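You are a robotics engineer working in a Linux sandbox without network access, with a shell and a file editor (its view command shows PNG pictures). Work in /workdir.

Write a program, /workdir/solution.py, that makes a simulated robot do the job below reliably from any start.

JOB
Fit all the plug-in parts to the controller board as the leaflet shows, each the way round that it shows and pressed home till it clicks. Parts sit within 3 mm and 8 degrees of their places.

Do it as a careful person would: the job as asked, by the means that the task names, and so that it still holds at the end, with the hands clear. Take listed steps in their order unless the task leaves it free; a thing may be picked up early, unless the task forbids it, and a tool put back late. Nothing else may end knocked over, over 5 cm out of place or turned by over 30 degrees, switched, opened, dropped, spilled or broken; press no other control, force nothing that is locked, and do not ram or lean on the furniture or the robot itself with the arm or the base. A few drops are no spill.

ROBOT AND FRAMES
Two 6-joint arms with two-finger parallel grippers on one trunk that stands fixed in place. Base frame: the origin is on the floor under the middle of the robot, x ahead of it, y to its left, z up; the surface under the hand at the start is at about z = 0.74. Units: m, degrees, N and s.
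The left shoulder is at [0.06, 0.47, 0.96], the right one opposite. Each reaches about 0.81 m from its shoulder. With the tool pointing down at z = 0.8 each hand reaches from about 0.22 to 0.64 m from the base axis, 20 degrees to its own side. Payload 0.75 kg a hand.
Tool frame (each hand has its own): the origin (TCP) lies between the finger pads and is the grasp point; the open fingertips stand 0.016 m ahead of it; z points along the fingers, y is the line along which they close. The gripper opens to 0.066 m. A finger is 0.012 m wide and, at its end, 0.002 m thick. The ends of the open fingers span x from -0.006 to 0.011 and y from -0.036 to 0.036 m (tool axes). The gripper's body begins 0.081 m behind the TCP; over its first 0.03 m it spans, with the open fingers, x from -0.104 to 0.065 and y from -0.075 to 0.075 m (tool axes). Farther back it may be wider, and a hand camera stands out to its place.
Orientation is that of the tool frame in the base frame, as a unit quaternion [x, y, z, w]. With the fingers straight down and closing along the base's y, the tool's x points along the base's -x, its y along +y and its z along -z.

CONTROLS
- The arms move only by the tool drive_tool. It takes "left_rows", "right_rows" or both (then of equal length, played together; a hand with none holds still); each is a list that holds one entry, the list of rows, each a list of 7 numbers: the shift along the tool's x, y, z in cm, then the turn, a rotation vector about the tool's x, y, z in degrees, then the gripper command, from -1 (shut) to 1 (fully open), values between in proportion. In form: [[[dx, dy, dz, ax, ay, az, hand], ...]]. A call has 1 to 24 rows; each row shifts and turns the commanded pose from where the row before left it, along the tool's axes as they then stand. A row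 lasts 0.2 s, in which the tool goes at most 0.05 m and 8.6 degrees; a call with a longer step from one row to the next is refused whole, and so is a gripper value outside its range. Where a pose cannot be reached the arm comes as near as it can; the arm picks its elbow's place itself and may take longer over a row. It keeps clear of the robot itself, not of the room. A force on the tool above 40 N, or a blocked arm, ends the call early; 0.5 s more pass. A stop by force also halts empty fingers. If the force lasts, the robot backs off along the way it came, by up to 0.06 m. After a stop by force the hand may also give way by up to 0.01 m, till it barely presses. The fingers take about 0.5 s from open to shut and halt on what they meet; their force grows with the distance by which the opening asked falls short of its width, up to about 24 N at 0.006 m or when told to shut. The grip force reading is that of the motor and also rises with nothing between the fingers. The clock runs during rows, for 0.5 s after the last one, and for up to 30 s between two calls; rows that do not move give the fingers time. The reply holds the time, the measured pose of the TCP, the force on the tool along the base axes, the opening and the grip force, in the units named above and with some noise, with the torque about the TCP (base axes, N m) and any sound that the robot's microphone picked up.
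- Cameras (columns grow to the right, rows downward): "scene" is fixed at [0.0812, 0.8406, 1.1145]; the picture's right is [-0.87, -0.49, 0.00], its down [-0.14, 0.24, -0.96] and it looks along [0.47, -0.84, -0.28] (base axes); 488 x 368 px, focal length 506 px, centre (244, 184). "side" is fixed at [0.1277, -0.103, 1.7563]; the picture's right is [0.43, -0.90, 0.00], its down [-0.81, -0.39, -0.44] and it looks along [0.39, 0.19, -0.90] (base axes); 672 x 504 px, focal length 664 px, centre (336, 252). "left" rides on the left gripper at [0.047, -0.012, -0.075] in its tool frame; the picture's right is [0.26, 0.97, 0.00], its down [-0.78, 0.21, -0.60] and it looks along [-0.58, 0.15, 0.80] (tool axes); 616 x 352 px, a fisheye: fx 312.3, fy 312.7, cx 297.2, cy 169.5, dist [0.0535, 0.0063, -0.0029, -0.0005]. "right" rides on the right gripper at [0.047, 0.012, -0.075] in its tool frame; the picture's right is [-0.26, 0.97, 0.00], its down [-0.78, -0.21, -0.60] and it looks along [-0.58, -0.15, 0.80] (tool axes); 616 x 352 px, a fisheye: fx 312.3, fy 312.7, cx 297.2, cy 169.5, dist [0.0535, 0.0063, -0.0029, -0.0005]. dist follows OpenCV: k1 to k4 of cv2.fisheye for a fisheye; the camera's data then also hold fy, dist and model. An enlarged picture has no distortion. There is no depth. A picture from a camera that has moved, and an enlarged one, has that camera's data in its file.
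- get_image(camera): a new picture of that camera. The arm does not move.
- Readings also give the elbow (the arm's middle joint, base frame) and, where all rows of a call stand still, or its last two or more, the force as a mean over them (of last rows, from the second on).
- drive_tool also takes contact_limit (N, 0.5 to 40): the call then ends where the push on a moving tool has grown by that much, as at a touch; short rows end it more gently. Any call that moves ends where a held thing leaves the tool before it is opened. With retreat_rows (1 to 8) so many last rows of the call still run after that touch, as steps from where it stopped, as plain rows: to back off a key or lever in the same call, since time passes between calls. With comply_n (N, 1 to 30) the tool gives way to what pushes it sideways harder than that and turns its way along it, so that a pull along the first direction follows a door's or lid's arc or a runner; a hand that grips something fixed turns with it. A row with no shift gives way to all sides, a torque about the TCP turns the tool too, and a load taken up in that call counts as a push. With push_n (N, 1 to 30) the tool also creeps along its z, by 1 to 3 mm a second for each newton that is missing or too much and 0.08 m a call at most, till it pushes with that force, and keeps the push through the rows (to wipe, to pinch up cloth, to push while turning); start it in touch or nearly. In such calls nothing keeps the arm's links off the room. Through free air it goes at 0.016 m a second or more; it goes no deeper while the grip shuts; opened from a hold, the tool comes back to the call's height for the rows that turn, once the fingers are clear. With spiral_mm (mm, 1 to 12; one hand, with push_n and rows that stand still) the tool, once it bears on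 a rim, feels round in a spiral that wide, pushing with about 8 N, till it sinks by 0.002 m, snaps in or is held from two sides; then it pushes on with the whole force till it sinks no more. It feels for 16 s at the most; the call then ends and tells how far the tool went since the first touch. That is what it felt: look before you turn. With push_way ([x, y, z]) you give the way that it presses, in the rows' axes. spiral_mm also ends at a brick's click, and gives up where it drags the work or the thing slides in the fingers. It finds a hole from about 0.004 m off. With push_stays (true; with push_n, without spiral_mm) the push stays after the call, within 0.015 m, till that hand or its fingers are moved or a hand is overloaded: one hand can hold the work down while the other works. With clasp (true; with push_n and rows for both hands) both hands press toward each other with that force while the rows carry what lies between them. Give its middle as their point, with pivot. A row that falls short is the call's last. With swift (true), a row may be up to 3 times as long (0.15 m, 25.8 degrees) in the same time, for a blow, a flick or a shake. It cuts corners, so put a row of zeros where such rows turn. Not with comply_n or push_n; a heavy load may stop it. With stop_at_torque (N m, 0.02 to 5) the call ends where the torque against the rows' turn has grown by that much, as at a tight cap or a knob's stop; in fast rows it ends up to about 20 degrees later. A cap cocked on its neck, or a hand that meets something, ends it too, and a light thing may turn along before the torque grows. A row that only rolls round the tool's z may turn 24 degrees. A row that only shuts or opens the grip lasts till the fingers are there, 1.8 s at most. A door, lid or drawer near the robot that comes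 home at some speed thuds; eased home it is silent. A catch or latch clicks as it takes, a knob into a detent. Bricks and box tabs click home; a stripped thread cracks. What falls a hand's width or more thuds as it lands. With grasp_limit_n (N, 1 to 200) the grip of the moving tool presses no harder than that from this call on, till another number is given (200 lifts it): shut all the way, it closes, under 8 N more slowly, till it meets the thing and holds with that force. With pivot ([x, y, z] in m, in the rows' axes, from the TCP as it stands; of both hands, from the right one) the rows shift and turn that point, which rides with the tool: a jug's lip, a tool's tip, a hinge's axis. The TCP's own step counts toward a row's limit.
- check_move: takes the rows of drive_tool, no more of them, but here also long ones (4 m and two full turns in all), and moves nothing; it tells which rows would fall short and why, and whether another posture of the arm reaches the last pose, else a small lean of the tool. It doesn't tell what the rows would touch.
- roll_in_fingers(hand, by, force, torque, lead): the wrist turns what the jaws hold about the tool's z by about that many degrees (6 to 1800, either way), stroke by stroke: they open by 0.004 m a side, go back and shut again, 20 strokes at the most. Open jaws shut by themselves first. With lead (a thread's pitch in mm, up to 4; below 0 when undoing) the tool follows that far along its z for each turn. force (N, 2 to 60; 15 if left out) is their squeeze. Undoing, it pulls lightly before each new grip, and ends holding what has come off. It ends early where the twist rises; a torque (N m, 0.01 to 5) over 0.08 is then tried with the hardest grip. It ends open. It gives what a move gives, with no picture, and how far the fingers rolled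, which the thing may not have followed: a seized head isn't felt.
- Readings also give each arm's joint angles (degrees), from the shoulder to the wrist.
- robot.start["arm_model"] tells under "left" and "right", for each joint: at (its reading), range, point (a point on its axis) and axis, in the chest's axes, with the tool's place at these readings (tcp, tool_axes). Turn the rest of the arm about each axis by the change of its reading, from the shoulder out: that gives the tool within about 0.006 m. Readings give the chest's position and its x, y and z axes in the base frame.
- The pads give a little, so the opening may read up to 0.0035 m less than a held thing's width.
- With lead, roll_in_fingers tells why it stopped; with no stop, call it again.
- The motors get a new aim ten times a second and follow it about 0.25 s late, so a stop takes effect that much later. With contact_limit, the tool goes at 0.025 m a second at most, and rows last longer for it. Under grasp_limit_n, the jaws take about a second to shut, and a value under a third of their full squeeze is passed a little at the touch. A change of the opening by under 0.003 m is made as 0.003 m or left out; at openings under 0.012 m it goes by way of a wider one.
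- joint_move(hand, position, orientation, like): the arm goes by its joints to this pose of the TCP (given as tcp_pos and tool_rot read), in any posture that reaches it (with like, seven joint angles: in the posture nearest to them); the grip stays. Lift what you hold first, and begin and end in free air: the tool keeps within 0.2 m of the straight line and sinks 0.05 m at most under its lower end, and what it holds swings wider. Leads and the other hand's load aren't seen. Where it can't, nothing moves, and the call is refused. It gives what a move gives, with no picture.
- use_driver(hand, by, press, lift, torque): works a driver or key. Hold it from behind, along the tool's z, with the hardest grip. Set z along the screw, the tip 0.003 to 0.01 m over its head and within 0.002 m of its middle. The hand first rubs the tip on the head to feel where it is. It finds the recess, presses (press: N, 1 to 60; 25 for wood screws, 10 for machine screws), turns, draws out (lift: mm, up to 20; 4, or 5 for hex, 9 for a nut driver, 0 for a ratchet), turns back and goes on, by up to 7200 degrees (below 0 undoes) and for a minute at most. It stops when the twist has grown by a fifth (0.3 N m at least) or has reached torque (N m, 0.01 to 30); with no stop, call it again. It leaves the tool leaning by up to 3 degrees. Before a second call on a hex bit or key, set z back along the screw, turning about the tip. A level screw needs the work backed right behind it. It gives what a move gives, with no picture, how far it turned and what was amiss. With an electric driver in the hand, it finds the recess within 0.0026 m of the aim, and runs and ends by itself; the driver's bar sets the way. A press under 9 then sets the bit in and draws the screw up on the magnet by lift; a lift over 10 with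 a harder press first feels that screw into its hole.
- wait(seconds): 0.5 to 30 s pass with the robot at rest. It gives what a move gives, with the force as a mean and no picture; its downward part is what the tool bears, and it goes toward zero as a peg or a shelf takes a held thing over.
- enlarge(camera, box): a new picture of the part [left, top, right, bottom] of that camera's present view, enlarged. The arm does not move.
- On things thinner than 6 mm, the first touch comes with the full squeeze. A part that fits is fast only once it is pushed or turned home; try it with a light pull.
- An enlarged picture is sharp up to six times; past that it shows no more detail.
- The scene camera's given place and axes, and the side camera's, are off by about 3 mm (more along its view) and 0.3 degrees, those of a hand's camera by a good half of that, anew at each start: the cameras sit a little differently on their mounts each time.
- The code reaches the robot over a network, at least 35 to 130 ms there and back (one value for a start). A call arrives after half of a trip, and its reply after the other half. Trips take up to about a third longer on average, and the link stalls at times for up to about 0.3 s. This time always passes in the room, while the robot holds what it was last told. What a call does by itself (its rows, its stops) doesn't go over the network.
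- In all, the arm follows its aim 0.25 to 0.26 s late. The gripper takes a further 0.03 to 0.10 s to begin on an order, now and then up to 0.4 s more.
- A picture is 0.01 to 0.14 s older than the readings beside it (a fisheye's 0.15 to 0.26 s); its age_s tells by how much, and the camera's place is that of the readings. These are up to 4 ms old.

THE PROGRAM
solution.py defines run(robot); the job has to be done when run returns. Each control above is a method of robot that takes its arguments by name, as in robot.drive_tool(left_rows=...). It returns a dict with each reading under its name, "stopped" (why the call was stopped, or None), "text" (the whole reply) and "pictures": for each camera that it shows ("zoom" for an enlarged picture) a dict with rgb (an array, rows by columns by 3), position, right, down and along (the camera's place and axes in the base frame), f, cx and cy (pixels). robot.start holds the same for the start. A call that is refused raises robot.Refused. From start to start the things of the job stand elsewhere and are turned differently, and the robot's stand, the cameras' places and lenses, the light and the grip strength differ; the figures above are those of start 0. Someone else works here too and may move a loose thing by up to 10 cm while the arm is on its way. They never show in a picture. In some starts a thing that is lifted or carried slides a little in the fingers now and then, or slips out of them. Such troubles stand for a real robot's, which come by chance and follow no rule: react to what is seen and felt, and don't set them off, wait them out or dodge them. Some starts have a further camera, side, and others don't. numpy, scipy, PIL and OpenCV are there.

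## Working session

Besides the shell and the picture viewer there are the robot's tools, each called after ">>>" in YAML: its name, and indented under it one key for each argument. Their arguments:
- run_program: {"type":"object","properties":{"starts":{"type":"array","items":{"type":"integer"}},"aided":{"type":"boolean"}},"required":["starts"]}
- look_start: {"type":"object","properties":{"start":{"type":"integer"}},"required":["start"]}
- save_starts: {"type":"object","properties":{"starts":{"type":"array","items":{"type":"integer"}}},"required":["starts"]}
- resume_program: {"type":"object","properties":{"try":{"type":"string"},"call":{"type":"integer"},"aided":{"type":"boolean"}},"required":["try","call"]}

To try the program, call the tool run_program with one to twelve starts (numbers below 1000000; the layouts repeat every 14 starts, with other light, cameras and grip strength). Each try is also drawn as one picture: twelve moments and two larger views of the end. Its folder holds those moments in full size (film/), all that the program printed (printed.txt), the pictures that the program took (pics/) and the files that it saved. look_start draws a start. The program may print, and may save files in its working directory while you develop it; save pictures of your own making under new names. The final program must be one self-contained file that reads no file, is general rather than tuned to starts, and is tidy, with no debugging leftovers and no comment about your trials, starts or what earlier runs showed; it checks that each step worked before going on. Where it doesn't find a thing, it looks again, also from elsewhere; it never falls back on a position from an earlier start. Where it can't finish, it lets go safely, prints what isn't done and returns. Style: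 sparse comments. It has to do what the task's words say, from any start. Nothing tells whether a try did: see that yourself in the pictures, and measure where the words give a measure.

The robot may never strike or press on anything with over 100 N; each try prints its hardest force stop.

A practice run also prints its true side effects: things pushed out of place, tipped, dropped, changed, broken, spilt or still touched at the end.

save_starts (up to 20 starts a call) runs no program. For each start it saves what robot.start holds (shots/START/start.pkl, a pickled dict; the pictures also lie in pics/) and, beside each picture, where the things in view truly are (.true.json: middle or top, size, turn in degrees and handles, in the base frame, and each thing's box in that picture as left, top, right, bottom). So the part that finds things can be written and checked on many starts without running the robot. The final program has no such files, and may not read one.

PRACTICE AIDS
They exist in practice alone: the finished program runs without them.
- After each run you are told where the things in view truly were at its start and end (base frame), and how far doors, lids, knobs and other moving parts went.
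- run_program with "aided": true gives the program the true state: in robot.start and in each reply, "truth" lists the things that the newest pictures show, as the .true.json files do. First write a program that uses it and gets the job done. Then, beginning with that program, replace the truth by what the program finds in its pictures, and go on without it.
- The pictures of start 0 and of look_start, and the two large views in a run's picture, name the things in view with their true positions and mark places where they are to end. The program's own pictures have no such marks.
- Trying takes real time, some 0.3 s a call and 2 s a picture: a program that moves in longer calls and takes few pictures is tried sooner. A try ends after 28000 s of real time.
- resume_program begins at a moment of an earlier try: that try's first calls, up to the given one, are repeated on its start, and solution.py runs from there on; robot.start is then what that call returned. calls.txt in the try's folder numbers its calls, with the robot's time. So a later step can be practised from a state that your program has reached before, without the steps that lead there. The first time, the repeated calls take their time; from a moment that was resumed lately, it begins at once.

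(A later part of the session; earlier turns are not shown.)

```bash
cd /workdir && ls && wc -l src/*.py exp/*.py
```

```text
__pycache__
dev.py
exp
mk.sh
mont.py
pics
runs
shots
solution.py
src
start0
tmp
  192 src/arm.py
  156 src/base.py
   21 src/hand.py
   70 src/models.py
  109 src/search.py
  256 src/vision.py
   31 exp/bundle.py
   67 exp/devarm.py
   22 exp/e1.py
   14 exp/e10.py
   29 exp/e11.py
    9 exp/e2.py
    9 exp/e3.py
   31 exp/e4.py
   15 exp/e5.py
   18 exp/e6.py
   18 exp/e7.py
   16 exp/e8.py
   14 exp/e9.py
   77 exp/lab.py
   48 exp/pmodels.py
    5 exp/wrap.py
 1227 total
```

```bash
cd /workdir && cat src/base.py src/arm.py
```

```text
import numpy as np
import cv2
from scipy.spatial.transform import Rotation

RAD = np.pi / 180
X, Y, Z = np.eye(3)


def unit(v):
    v = np.asarray(v, float)
    return v / np.linalg.norm(v)


def cross(a, b):
    return np.stack([a[..., 1] * b[..., 2] - a[..., 2] * b[..., 1], a[..., 2] * b[..., 0] - a[..., 0] * b[..., 2],
                     a[..., 0] * b[..., 1] - a[..., 1] * b[..., 0]], -1)


def dot(a, b):
    return np.einsum('...i,...i->...', a, b)


def units(a):
    return a / (np.sqrt(dot(a, a))[..., None] + 1e-12)


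def rot(v):
    return cv2.Rodrigues(np.asarray(v, float))[0]


def rotvec(R):
    return Rotation.from_matrix(R[:3, :3]).as_rotvec()


def frame(R=None, p=None):
    T = np.eye(4)
    if R is not None:
        T[:3, :3] = R
    if p is not None:
        T[:3, 3] = p
    return T


def inv(T):
    return frame(T[:3, :3].T, -T[:3, :3].T @ T[:3, 3])


def apply(T, pts):
    return np.asarray(pts, float) @ T[:3, :3].T + T[:3, 3]


def shifted(T, d):
    return frame(None, d) @ T


def rx(a):
    c, s = np.cos(a), np.sin(a)
    return np.array([[1, 0, 0], [0, c, -s], [0, s, c]])


def ry(a):
    c, s = np.cos(a), np.sin(a)
    return np.array([[c, 0, s], [0, 1, 0], [-s, 0, c]])


def rz(a):
    c, s = np.cos(a), np.sin(a)
    return np.array([[c, -s, 0], [s, c, 0], [0, 0, 1]])


def wrap(a):
    return (a + np.pi) % (2 * np.pi) - np.pi


def blend(A, B, t):
    R = A[:3, :3] @ rot(t * rotvec(A[:3, :3].T @ B[:3, :3]))
    return frame(R, A[:3, 3] + t * (B[:3, 3] - A[:3, 3]))


def gap(A, B):
    return np.linalg.norm(A[:3, 3] - B[:3, 3]), np.linalg.norm(rotvec(A[:3, :3].T @ B[:3, :3]))


class Chain:
    """Kinematics of one arm; q is waist, shoulder, elbow, forearm roll, wrist pitch, wrist roll."""
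    USED = [0, 1, 3, 4, 5, 6]
    TOOL = ry(np.pi / 2)

    def __init__(self, model, chest):
        pts, axes = np.array(model['point']), np.array(model['axis'])
        self.side = np.sign(axes[0][2])
        self.signs = np.array([self.side, 1, 1, self.side, 1, self.side])
        self.limits = np.array(model['range'])[self.USED] * RAD
        self.shoulder = pts[1] + chest
        self.stand = np.eye(4)
        upper = pts[3] - pts[1]
        self.l1 = np.linalg.norm(upper)
        self.l2 = np.linalg.norm(pts[5] - pts[3])
        self.l3 = np.linalg.norm(np.array(model['tcp']) - pts[5])
        self.bend = np.arccos(upper[2] / self.l1) - model['at'][1] * RAD

    def links(self, q):
        a = q * self.signs
        R1 = rz(a[0])
        elbow = self.shoulder + self.l1 * (R1 @ ry(a[1] + self.bend))[:, 2]
        R3 = R1 @ ry(a[1] + a[2] - np.pi / 2)
        wrist = elbow + self.l2 * R3[:, 0]
        R = R3 @ rx(a[3]) @ ry(a[4]) @ rx(a[5]) @ self.TOOL
        return apply(self.stand, elbow), apply(self.stand, wrist), self.stand @ frame(R, wrist + self.l3 * R[:, 2])

    def fk(self, q):
        return self.links(q)[2]

    def ik(self, T, margin=0.0):
        """All postures for the tool pose T that stay the margin inside the joint ranges."""
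        T = inv(self.stand) @ T
        w = T[:3, 3] - self.l3 * T[:3, 2] - self.shoulder
        d = np.linalg.norm(w)
        if not 0.1 < d < self.l1 + self.l2 - 1e-4:
            return []
        waist = np.arctan2(w[1], w[0])
        drop = np.arctan2(np.hypot(w[0], w[1]), w[2])
        upper = drop - np.arccos((self.l1 ** 2 + d * d - self.l2 ** 2) / (2 * self.l1 * d))
        fore = drop + np.arccos((self.l2 ** 2 + d * d - self.l1 ** 2) / (2 * self.l2 * d))
        M = (rz(waist) @ ry(fore - np.pi / 2)).T @ T[:3, :3] @ self.TOOL.T
        found = []
        for s in (1, -1):
            a = [waist, upper - self.bend, fore - upper + self.bend, np.arctan2(s * M[1, 0], -s * M[2, 0]),
                 s * np.arccos(np.clip(M[0, 0], -1, 1)), np.arctan2(s * M[0, 1], s * M[0, 2])]
            q = np.array(a) * self.signs
            if np.all(q > self.limits[:, 0] + margin) and np.all(q < self.limits[:, 1] - margin):
                found.append(q)
        return found

    def nearest(self, T, like, margin=0.0):
        found = self.ik(T, margin)
        return min(found, key=lambda q: np.abs(q - like).sum()) if found else None

    def axes(self, q):
        """Each joint's axis, and a point on it."""
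        a = q * self.signs
        elbow, wrist, T = self.links(q)
        R1 = rz(a[0])
        R4 = R1 @ ry(a[1] + a[2] - np.pi / 2) @ rx(a[3])
        axes = np.array([Z, R1[:, 1], R1[:, 1], R4[:, 0], R4[:, 1], T[:3, 2]]) * self.signs[:, None]
        return axes, np.array([self.shoulder, self.shoulder, elbow, wrist, wrist, wrist]), T

    def jacobian(self, q):
        axes, points, T = self.axes(q)
        return np.vstack([cross(axes, T[:3, 3] - points).T, axes.T])

    def load(self, q):
        """Rough torque of the arm's own weight on each joint."""
        axes, p, T = self.axes(q)
        masses = ((0.8, 0.3 * p[1] + 0.7 * p[2], 2), (0.75, 0.45 * p[2] + 0.55 * p[3], 3), (0.95, apply(T, [-0.01, 0, -0.115]), 6))
        return sum(m * -9.81 * cross(axes, c - p)[:, 2] * (np.arange(6) < n) for m, c, n in masses)


# ---------------------------------------------------------------- the arms

def camera_pose(pic):
    u, _, v = np.linalg.svd(np.stack([pic['right'], pic['down'], pic['along']], 1))
    return frame(u @ v, pic['position'])


def twist(x, about):
    turn = rot(x[3:])
    return frame(turn, about + x[:3] - turn @ about)


def lever(r):
    """Maps a twist about a point to the twist about the point r away from it."""
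    A = np.eye(6)
    A[:3, 3:] = np.cross(np.eye(3), r).T
    return A


class Arm:
    """One arm. Joint vectors are true angles; what the motors read lies off by the offset."""

    def __init__(self, robot, name):
        self.robot, self.name = robot, name
        self.chain, self.motors = (Chain(robot.start['arm_model'][name], np.array(robot.start['chest position'])) for _ in range(2))
        self.offset, self.skew, self.grip = np.zeros(6), np.eye(4), 1.0
        self.lag = np.array([[0, 0, .28, 0], [0, .12, .25, .05], [0, .17, .18, .04], [0, .5, .15, 0], [0, .1, .2, 0], [0, 0, .25, 0]]) * RAD
        self.lag_doubt = np.array([np.diag([.1, s, .15, s / 2]) ** 2 for s in (0, .05, .08, .6, .6, .6)]) * RAD ** 2
        self.read(robot.start)
        self.aim = self.reading.copy()
        self.eye = apply(inv(self.told), robot.start['pictures'][name]['position'])

    def read(self, reply):
        self.reply = reply
        angles = np.array(self.value('joint angles'))[Chain.USED] * RAD
        self.told = blend(frame(Rotation.from_quat(self.value('tool_rot')).as_matrix()), self.motors.fk(angles), 0.6)
        self.reading = angles
        self.note(self.value('tcp_pos'))

    def note(self, tcp):
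        self.told[:3, 3] = tcp
        fine = self.motors.nearest(self.told, self.reading, -0.1)
        if fine is not None and np.abs(fine - self.reading).max() < RAD:
            self.reading = fine

    def value(self, key):
        return self.reply[self.name + '_' + key]

    @property
    def q(self):
        return self.reading + self.offset

    @property
    def pose(self):
        return self.chain.fk(self.q)

    def lag_terms(self, q, way):
        load = self.chain.load(q)
        return np.stack([np.ones(6), load, -way, -way * np.abs(load)], 1)

    def lag_at(self, q, way):
        """How far the joints come to rest from their aims, having moved that way."""
        return dot(self.lag, self.lag_terms(q, way))

    def learn_lag(self, way):
        terms = self.lag_terms(self.q, way)
        for j in np.flatnonzero(np.abs(way) > 0.99):
            P, f = self.lag_doubt[j], terms[j]
            gain = P @ f / (f @ P @ f + (0.15 * RAD) ** 2)
            self.lag[j] += gain * np.clip(self.reading[j] - self.aim[j] - self.lag[j] @ f, -RAD, RAD)
            self.lag_doubt[j] = P - np.outer(gain, f @ P) + np.diag([(0.03 * RAD) ** 2, 0, 0, 0])

    def play(self, aims, grip=None, **options):
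        """Send the motors through these aims, a row each."""
        grips = np.broadcast_to(self.grip if grip is None else grip, len(aims))
        self.grip = float(grips[-1])
        rows, at = [], self.motors.fk(self.aim)
        for aim, g in zip(aims, grips):
            to = self.motors.fk(aim)
            d, a = gap(at, to)
            n = int(max(d / 0.048, a / (8.4 * RAD))) + 1
            for U in [blend(at, to, (i + 1) / n) for i in range(n)]:
                step = inv(at) @ U
                rows.append([*(step[:3, 3] * 100).tolist(), *(rotvec(step) / RAD).tolist(), float(g)])
                at = U
        self.aim = np.array(aims[-1])
        for k in range(0, len(rows), 24):
            self.read(self.robot.drive_tool(**{self.name + '_rows': [rows[k:k + 24]]}, **options))
            if self.reply['stopped']:
                self.aim = self.reading.copy()
                return False
        return True

    def jump(self, q):
        """A move by the joints, which also ties the commanded pose to a known one."""
        aim = q - self.offset - self.lag_at(q, np.zeros(6))
        T = self.motors.fk(aim)
        self.read(self.robot.joint_move(hand=self.name, position=T[:3, 3].tolist(), like=np.insert(aim / RAD, 2, 0).tolist(),
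                                        orientation=Rotation.from_matrix(T[:3, :3]).as_quat().tolist()))
        self.aim = aim

    def follow(self, path, rest=1, grip=None, **options):
        """Go through the postures, a row each, with the aims set ahead by the joints' friction."""
        path = np.array(path)
        way, last, run, aims = np.zeros(6), self.q, np.zeros(6), []
        for q in path:
            step = q - last
            moves = np.abs(step) > 0.04 * RAD
            run = np.where(moves, np.where(np.sign(step) == way, run + step, step), run)
            way, last = np.where(moves, np.sign(step), way), np.where(moves, q, last)
            aims.append(q - self.offset - self.lag_at(q, way))
        done = self.play(aims + aims[-1:] * rest, grip, **options)
        if done and rest:
            self.learn_lag(way * (np.abs(run) > 1.2 * RAD))
        return done

    def sweep(self, a, b, pace=1.0):
        """Postures between a and b, spaced to suit a row."""
        poses = [self.chain.fk(a + (b - a) * t) for t in np.linspace(0, 1, 7)]
        longest = 6 * np.max([gap(A, B) for A, B in zip(poses, poses[1:])], 0)
        n = int(max(longest[0] / 0.04, longest[1] / (7 * RAD), np.abs(b - a).max() / (11 * RAD)) / pace) + 1
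        return [a + (b - a) * (i + 1) / n for i in range(n)]

    def straight(self, A, B, step, like=None):
        d, a = gap(A, B)
        n = int(max(d / step, a / (6 * RAD))) + 1
        path = [self.q if like is None else like]
        for i in range(n):
            path.append(self.chain.nearest(blend(A, B, (i + 1) / n), path[-1]))
            if path[-1] is None:
                return None
        return path[1:]

    def look(self, box):
        pic = self.robot.enlarge(camera=self.name, box=[int(b) for b in box])['pictures']['zoom']
        self.note(pic['position'] - self.told[:3, :3] @ self.eye)
        mount = inv(self.motors.fk(self.reading)) @ camera_pose(pic)
        view = View(pic['rgb'], pic['f'], pic['cx'] - 0.5, pic['cy'] - 0.5, self.pose @ self.skew @ mount)
        view.arm, view.reading, view.mount = self, self.reading, mount
        view.seen = finger_mask(view, self.pose, self.value('gripper_width'))
        return view


class Calibration:
    """Works out the joints' offsets, the cameras' seats and the robot's stand from sightings of the board."""
    ARM = np.concatenate([np.array([1.2, .6, .6, 3, 1.5, 2.5]) * RAD, [.0018] * 3, [.2 * RAD] * 3])
    STAND = np.array([.015, .015, .003, .4 * RAD, .4 * RAD, 4 * RAD])
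    NOISE = np.diag([2e-4] * 3 + [.06 * RAD] * 3) ** 2

    def __init__(self, arms, board):
        self.arms, self.board = arms, board
        self.x, self.sightings = np.zeros(30), []
        self.stiff = np.diag(np.concatenate([self.STAND, self.ARM, self.ARM]) ** -2.0)
        self.doubt = np.linalg.inv(self.stiff)

    def terms(self, arm, reading):
        """The tool's pose, and how the unknowns shift the seen board against the true one."""
        k = 6 + 12 * self.arms.index(arm)
        tool, middle = arm.chain.fk(reading + arm.offset), apply(self.board, BOARD.middle)
        J = np.zeros((6, 30))
        J[:, :6] = np.eye(6)
        J[:, k:k + 6] = lever(middle - tool[:3, 3]) @ arm.chain.jacobian(reading + arm.offset)
        J[:, k + 6:k + 12] = lever(middle - apply(tool, arm.eye)) @ np.kron(np.eye(2), tool[:3, :3])
        A = lever(middle - tool[:3, 3])
        return tool, J, A @ self.NOISE @ A.T

    def spread(self, view):
        _, J, noise = self.terms(view.arm, view.reading)
        return np.linalg.cholesky(J @ self.doubt @ J.T + 4 * noise)

    def add(self, view, T, covariance):
        self.sightings.append((view.arm, view.reading, view.mount @ inv(view.pose) @ T, covariance))
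        for _ in range(3 if len(self.sightings) < 12 else 1):
            H, g = self.stiff.copy(), -self.stiff @ self.x
            for arm, reading, seen, cov in self.sightings[:16] + self.sightings[16:][-40:]:
                tool, J, noise = self.terms(arm, reading)
                U = tool @ arm.skew @ seen
                miss = np.concatenate([apply(U, BOARD.middle) - apply(self.board, BOARD.middle), rotvec(U @ inv(self.board))])
                W = np.linalg.inv(cov + noise)
                if seen is not self.sightings[-1][2]:
                    W = W / max(1, np.sqrt(miss @ W @ miss) / 4)
                H += J.T @ W @ J
                g -= J.T @ W @ miss
            self.doubt = np.linalg.inv(H)
            self.x += self.doubt @ g
            for arm, x in zip(self.arms, self.x[6:].reshape(2, 12)):
                arm.offset, arm.skew = x[:6].copy(), twist(x[6:], arm.eye)
                arm.chain.stand = twist(self.x[:6], apply(self.board, BOARD.middle))
        view.pose = view.arm.chain.fk(view.reading + view.arm.offset) @ view.arm.skew @ view.mount
        return view.pose @ inv(view.mount) @ self.sightings[-1][2]
```

```bash
cd /workdir && cat src/vision.py src/hand.py
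```

```text
# ---------------------------------------------------------------- solids and pictures

# colour, how far the hue may stray, how far the brightness may stray
PAINTS = {
    'black': ((38, 38, 40), 0.16, 0.45), 'white': ((200, 200, 198), 0.10, 0.45), 'grey': ((120, 120, 125), 0.12, 0.5),
    'metal': ((150, 153, 156), 0.17, 1.0), 'gold': ((130, 108, 45), 0.33, 0.8), 'red': ((165, 38, 36), 0.30, 0.55),
    'purple': ((105, 52, 150), 0.22, 0.6), 'blue': ((42, 85, 185), 0.22, 0.6), 'yellow': ((200, 165, 40), 0.22, 0.6),
    'teal': ((35, 125, 130), 0.17, 0.55), 'orange': ((205, 112, 45), 0.22, 0.55), 'green': ((55, 140, 75), 0.18, 0.55),
    'pcb': ((42, 95, 55), 0.20, 0.5), 'pink': ((205, 150, 165), 0.12, 0.5), 'slate': ((62, 62, 66), 0.14, 0.5),
    'hole': ((14, 14, 15), 0.2, 0.4), 'mat': ((85, 113, 133), 0.08, 0.42), 'table': ((160, 160, 157), 0.06, 0.42),
    'wood': ((165, 135, 92), 0.10, 0.45),
}
PAINT_NAMES = list(PAINTS)


def tint(rgb):
    """Two hue values and a log brightness for each colour."""
    rgb = np.asarray(rgb, np.float32)
    r, g, b = rgb[..., 0], rgb[..., 1], rgb[..., 2]
    m = (r + g + b) / 3 + 22
    return np.stack([(r - g) * 0.707 / m, (r + g - 2 * b) * 0.408 / m, np.log(m)], -1)


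PAINT_TINT = tint([p[0] for p in PAINTS.values()])
PAINT_SPREAD = np.array([(p[1], p[1], p[2]) for p in PAINTS.values()], np.float32)


def likeness(tints, paint):
    d = (tints - PAINT_TINT[paint]) / PAINT_SPREAD[paint]
    return np.exp(-0.5 * (d[..., 0] ** 2 + d[..., 1] ** 2 + d[..., 2] ** 2))


def box(x, y, z0, sx, sy, z1, paint, bevel=0.0, weight=1.0):
    return (x - sx / 2, y - sy / 2, z0), (x + sx / 2, y + sy / 2, z1), paint, False, bevel, weight


def disc(x, y, z0, size, z1, paint, bevel=0.0, weight=1.0):
    return (x - size / 2, y - size / 2, z0), (x + size / 2, y + size / 2, z1), paint, True, bevel, weight


class Shape:
    """A rigid thing of upright boxes and cylinders, given in mm."""

    def __init__(self, solids):
        self.lo = np.array([s[0] for s in solids]) / 1000
        self.hi = np.array([s[1] for s in solids]) / 1000
        self.paint = np.array([PAINT_NAMES.index(s[2]) for s in solids])
        self.round = np.array([s[3] for s in solids])
        self.trust = np.array([s[5] for s in solids])
        self.middle = (self.lo.min(0) + self.hi.max(0)) / 2
        self.size = self.hi.max(0) - self.lo.min(0)
        edges = [e + (i,) for i, s in enumerate(solids) if s[5] > 0 for e in self.edges_of(i, s[4] / 1000)]
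        self.e0, self.e1, self.na, self.nb, self.bevel, self.kind, self.solid = map(np.array, zip(*edges))
        self.length = np.linalg.norm(self.e1 - self.e0, axis=1)

    def edges_of(self, i, r):
        """Ends, the normals of both faces, the rounding and the kind (0 corner, 1 print, 2 flank of a cylinder)."""
        lo, hi = self.lo[i], self.hi[i]
        mid, half = (lo + hi) / 2, (hi - lo) / 2 - r
        flat = (hi - lo) < 1e-4
        kind = int(flat.any())
        if self.round[i]:
            ring = [np.array([np.cos(a), np.sin(a), 0]) for a in np.linspace(0, 2 * np.pi, 21)]
            for s in (np.sign(mid[2]),) if kind else (1, -1):
                c = mid + s * half[2] * Z
                for a, b in zip(ring, ring[1:]):
                    yield c + a * half[0] * 1.008, c + b * half[0] * 1.008, s * Z, unit(a + b), r, kind
                if not kind:
                    yield c, 2 * mid - c, X, -X, half[0] + r, 2
            return
        for k in np.flatnonzero(~flat):
            a, b = sorted(np.delete(np.arange(3), k), key=lambda j: not flat[j])
            for sa in (np.sign(mid[a]) or 1,) if kind else (1, -1):
                for sb in (1, -1):
                    na, nb, run = sa * np.eye(3)[a], sb * np.eye(3)[b], half * np.eye(3)[k]
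                    c = mid + half * (na + nb)
                    yield c - run, c + run, na, nb, r, kind

    def hits(self, eye, rays):
        """For each ray and solid, where the ray enters (in ray lengths); inf for a miss."""
        rays = np.where(np.abs(rays) < 1e-9, 1e-9, rays).astype(np.float32)
        near, far = [], []
        for k in range(3):
            a = np.outer(1 / rays[:, k], (self.lo[:, k] - eye[k]).astype(np.float32))
            b = np.outer(1 / rays[:, k], (self.hi[:, k] - eye[k]).astype(np.float32))
            near.append(np.minimum(a, b))
            far.append(np.maximum(a, b))
        if self.round.any():
            c = ((self.lo + self.hi) / 2 - eye)[self.round, :2]
            radius = (self.hi - self.lo)[self.round, 0] / 2
            aa = dot(rays[:, :2], rays[:, :2])[:, None]
            t = rays[:, :2] @ c.T / aa
            left = t * t - (dot(c, c) - radius ** 2) / aa
            near[0][:, self.round] = np.where(left > 0, t - np.sqrt(np.abs(left)), np.inf)
            far[0][:, self.round] = t + np.sqrt(np.abs(left))
        enter = np.maximum(np.maximum(near[0], near[1]), near[2])
        return np.where((enter <= np.minimum(np.minimum(far[0], far[1]), far[2])) & (enter > 0), enter, np.inf)

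    def hides(self, eye, pts):
        return self.hits(eye, pts - eye).min(1) < 1

    def edge_points(self, eye, e, t):
        """The seen point at the fraction t of each edge e, and the way out of the solid there."""
        run = self.e1[e] - self.e0[e]
        core = self.e0[e] + t[:, None] * run
        fa, fb = dot(self.na[e], eye - core), dot(self.nb[e], eye - core)
        kind = self.kind[e]
        crease = (fa > 0) & (fb > 0) & (kind == 0)
        out = units(cross(run, core - eye))
        hint = np.where((kind == 1)[:, None], self.nb[e], self.na[e] + self.nb[e])
        out *= np.where(dot(out, hint) < 0, -1, 1)[:, None]
        pts = core + self.bevel[e][:, None] * np.where(crease[:, None], units(hint), out)
        faces = np.where(kind == 1, fa > 0, (fa > 0) | (fb > 0) | (kind == 2))
        return pts, out, crease, faces

    def outline(self, eye, spacing, keep=None):
        """Points on the edges seen from eye, with the paints inside and outside (-1: unknown)."""
        n = np.maximum(self.length / spacing, 0)
        count = np.floor(np.cumsum(n) + 0.5).astype(int)
        count = np.diff(count, prepend=0)
        e = np.repeat(np.arange(len(n)), count)
        t = (np.arange(len(e)) - np.repeat(np.cumsum(count) - count, count) + 0.5) / count[e]
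        pts, out, crease, ok = self.edge_points(eye, e, t)
        if keep is not None:
            ok &= keep(pts)
        e, t, pts, out, crease = e[ok], t[ok], pts[ok], out[ok], crease[ok]
        depth = self.hits(eye, pts + 6e-5 * out - eye)
        depth[np.arange(len(e)), self.solid[e]] = np.inf
        first = depth.argmin(1)
        reach = depth[np.arange(len(e)), first]
        ok = reach > 1 - 3e-4 / np.linalg.norm(pts - eye, axis=1)
        inner = self.paint[self.solid[e]]
        outer = np.where(crease, inner, np.where(np.isfinite(reach), self.paint[first], -1))
        weight = self.trust[self.solid[e]] * np.where(inner == outer, 0.35, 1.0)
        found = dict(e=e, t=t, pts=pts, out=out, inner=inner, outer=outer, weight=weight)
        return {k: v[ok] for k, v in found.items()}


class View:
    """A pinhole picture with its camera's pose."""

    def __init__(self, rgb, f, cx, cy, pose):
        self.rgb, self.f, self.centre, self.pose = rgb.astype(np.float32), f, np.array([cx, cy]), pose
        self.levels = [self.rgb]
        self.seen = None

    def level(self, k):
        while len(self.levels) <= k:
            self.levels.append(cv2.pyrDown(self.levels[-1]))
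        return self.levels[k]

    def pixels(self, cam_pts):
        return self.centre + self.f * cam_pts[..., :2] / np.maximum(cam_pts[..., 2:], 1e-3)

    def project(self, pts):
        return self.pixels(apply(inv(self.pose), pts))

    def rays(self, uv):
        d = (np.asarray(uv, float) - self.centre) / self.f
        return np.concatenate([d, np.ones(d.shape[:-1] + (1,))], -1) @ self.pose[:3, :3].T

    def ground(self, uv, z):
        d = self.rays(uv)
        return self.pose[:3, 3] + d * ((z - self.pose[2, 3]) / d[..., 2])[..., None]

    def inside(self, uv, border=4):
        h, w = self.rgb.shape[:2]
        ok = (uv[..., 0] > border) & (uv[..., 1] > border) & (uv[..., 0] < w - border) & (uv[..., 1] < h - border)
        if self.seen is not None:
            ok &= self.seen[np.clip(uv[..., 1], 0, h - 1).astype(int), np.clip(uv[..., 0], 0, w - 1).astype(int)] > 0
        return ok

    def sample(self, uv, level=0):
        uv = (uv / 2 ** level).astype(np.float32)
        return cv2.remap(self.level(level), uv[..., 0], uv[..., 1], cv2.INTER_LINEAR, borderMode=cv2.BORDER_REPLICATE)


REACH = 9


def edge_evidence(view, shape, T, level, others=(), count=260):
    """How well the picture shows each edge point of the shape, at each offset across the edge."""
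    C = inv(view.pose) @ T
    eye = inv(C)[:3, 3]
    span = np.linalg.norm(eye - shape.middle)
    spacing = max(np.sum(np.sort(shape.size)[1:]) * 5 / count, 3 * span / view.f) if shape.size.max() < 0.1 else \
        max(5e-4, span * 3200 / view.f / count)
    o = shape.outline(eye, spacing, lambda p: view.inside(view.pixels(apply(C, p))))
    ok = np.ones(len(o['e']), bool)
    for other, U in others:
        ok &= ~other.hides(apply(inv(U), view.pose[:3, 3]), apply(inv(U) @ T, o['pts'] + 4e-4 * o['out']))
    o = {k: v[ok] for k, v in o.items()}
    if len(o['e']) < 12:
        return None
    cam = apply(C, o['pts'])
    o['uv'] = view.pixels(cam)
    run = view.pixels(cam + 1e-4 * units(shape.e1 - shape.e0)[o['e']] @ C[:3, :3].T) - o['uv']
    o['weight'] = o['weight'] * np.clip(np.linalg.norm(run, axis=1) * cam[:, 2] / view.f / 1e-4 * 1.5, 0, 1)
    run = units(run)
    normal = np.stack([run[:, 1], -run[:, 0]], 1)
    o['normal'] = normal * np.sign(dot(normal, view.pixels(cam + 1e-4 * o['out'] @ C[:3, :3].T) - o['uv']))[:, None]
    step = 2 ** level
    line = o['uv'][:, None] + o['normal'][:, None] * (step * np.arange(-REACH - 2, REACH + 3))[None, :, None]
    along = max(step, 2) * run[:, None]
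    rgb = (view.sample(line, level) + view.sample(line + along, level) + view.sample(line - along, level)) / 3
    jump = np.linalg.norm(rgb[:, 3:-1] - rgb[:, 1:-3], axis=2) / (rgb[:, 2:-2].mean(2) + 50)
    tints = tint(rgb)
    inner, outer = o['inner'][:, None], o['outer'][:, None]
    fits = 0.08 + likeness(tints[:, :-4], inner)
    beyond = np.where(outer < 0, 1.15 - likeness(tints[:, 4:], inner) * (inner != PAINT_NAMES.index('metal')) * 0.8,
                      0.15 + likeness(tints[:, 4:], np.maximum(outer, 0)))
    a, b, c = jump[:, :-2], jump[:, 1:-1], jump[:, 2:]
    peak = (b >= a) & (b > c)
    o['offset'] = step * (np.arange(-REACH + 1, REACH) + np.where(peak, 0.5 * (a - c) / np.minimum(a - 2 * b + c, -1e-6), 0))
    o['strength'] = peak * b * b / (b * b + 0.12 ** 2) * np.sqrt(fits * beyond)[:, 1:-1]
    return o


def fit_pose(view, shape, T, spread, levels=(2, 1, 0), others=(), count=260, prior=None):
    """Refine the pose T. spread is a 6x6 matrix whose columns span the likely error (shift, turn; base axes)."""
    prior = T if prior is None else prior
    stiff = np.linalg.inv(spread @ spread.T)
    quality, covariance = 0.0, spread @ spread.T
    for level in levels:
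        o = edge_evidence(view, shape, T, level, others, count)
        if o is None:
            return T, 0.0, covariance
        step = 2 ** level
        pivot = apply(T, shape.middle)
        pts = apply(T, o['pts'])
        cam = apply(inv(view.pose), pts)
        grad = np.concatenate([o['normal'], -dot(o['normal'], cam[:, :2] / cam[:, 2:])[:, None]], 1) * view.f / cam[:, 2:]
        grad = grad @ view.pose[:3, :3].T
        J = np.concatenate([grad, cross(pts - pivot, grad)], 1)
        off = np.concatenate([pivot - apply(prior, shape.middle), rotvec(T[:3, :3] @ prior[:3, :3].T)])
        d = np.zeros(6)
        for width in (4.0, 3.0, 2.0, 1.4, 1.0, 0.8) if level else (3.0, 2.0, 1.3, 0.9, 0.7, 0.7):
            miss = o['offset'] - (J @ d)[:, None]
            vote = o['strength'] ** 2 * np.exp(-0.5 * (miss / (width * step)) ** 2)
            total = vote.sum(1)
            w = o['weight'] * total / (total + 0.08) / (2.0 * step * max(width, 1)) ** 2
            target = (vote * o['offset']).sum(1) / (total + 1e-9)
            H = (J.T * w) @ J + stiff
            d = np.linalg.solve(H, (J.T * w) @ target - stiff @ off)
        covariance = np.linalg.inv(H)
        miss = o['offset'] - (J @ d)[:, None]
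        quality = np.average((o['strength'] * np.exp(-0.5 * (miss / (1.1 * step)) ** 2)).max(1), weights=o['weight'])
        turn = rot(d[3:])
        T = frame(turn, pivot + d[:3] - turn @ pivot) @ T
    return T, quality, covariance


def loose(shift, turn):
    return np.diag(np.concatenate([np.ones(3) * shift, np.ones(3) * turn * RAD]))


# ---------------------------------------------------------------- the hand's shape

TIP = np.array([0.0035, 0, 0.0162])
# sections of a finger (mm): z, x from, x to, inner face, outer face
FINGER = np.array([(16.2, -1.3, 8.3, 0, 1.2), (-25, -16, 20, 3.7, 18.5), (-38, -21, 29, 4.5, 24), (-52, -27, 30.5, 5, 27), (-74, -28, 26, 8, 27)]) / 1000


def finger_sections(width, side):
    return np.array([[(x, side * (width / 2 + y), z) for x in (x0, x1) for y in (y0, y1)] for z, x0, x1, y0, y1 in FINGER])


def finger_mask(view, tool, width):
    """Zero where the fingers stand in the picture."""
    mask = np.ones(view.rgb.shape[:2], np.uint8)
    for side in (1, -1):
        uv = view.project(apply(tool, finger_sections(width, side)[:4]))
        for k in range(3):
            cv2.fillConvexPoly(mask, cv2.convexHull(np.clip(uv[k:k + 2].reshape(-1, 2), -3e4, 3e4).astype(np.int32)), 0)
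    return cv2.erode(mask, np.ones((9, 9), np.uint8))
```

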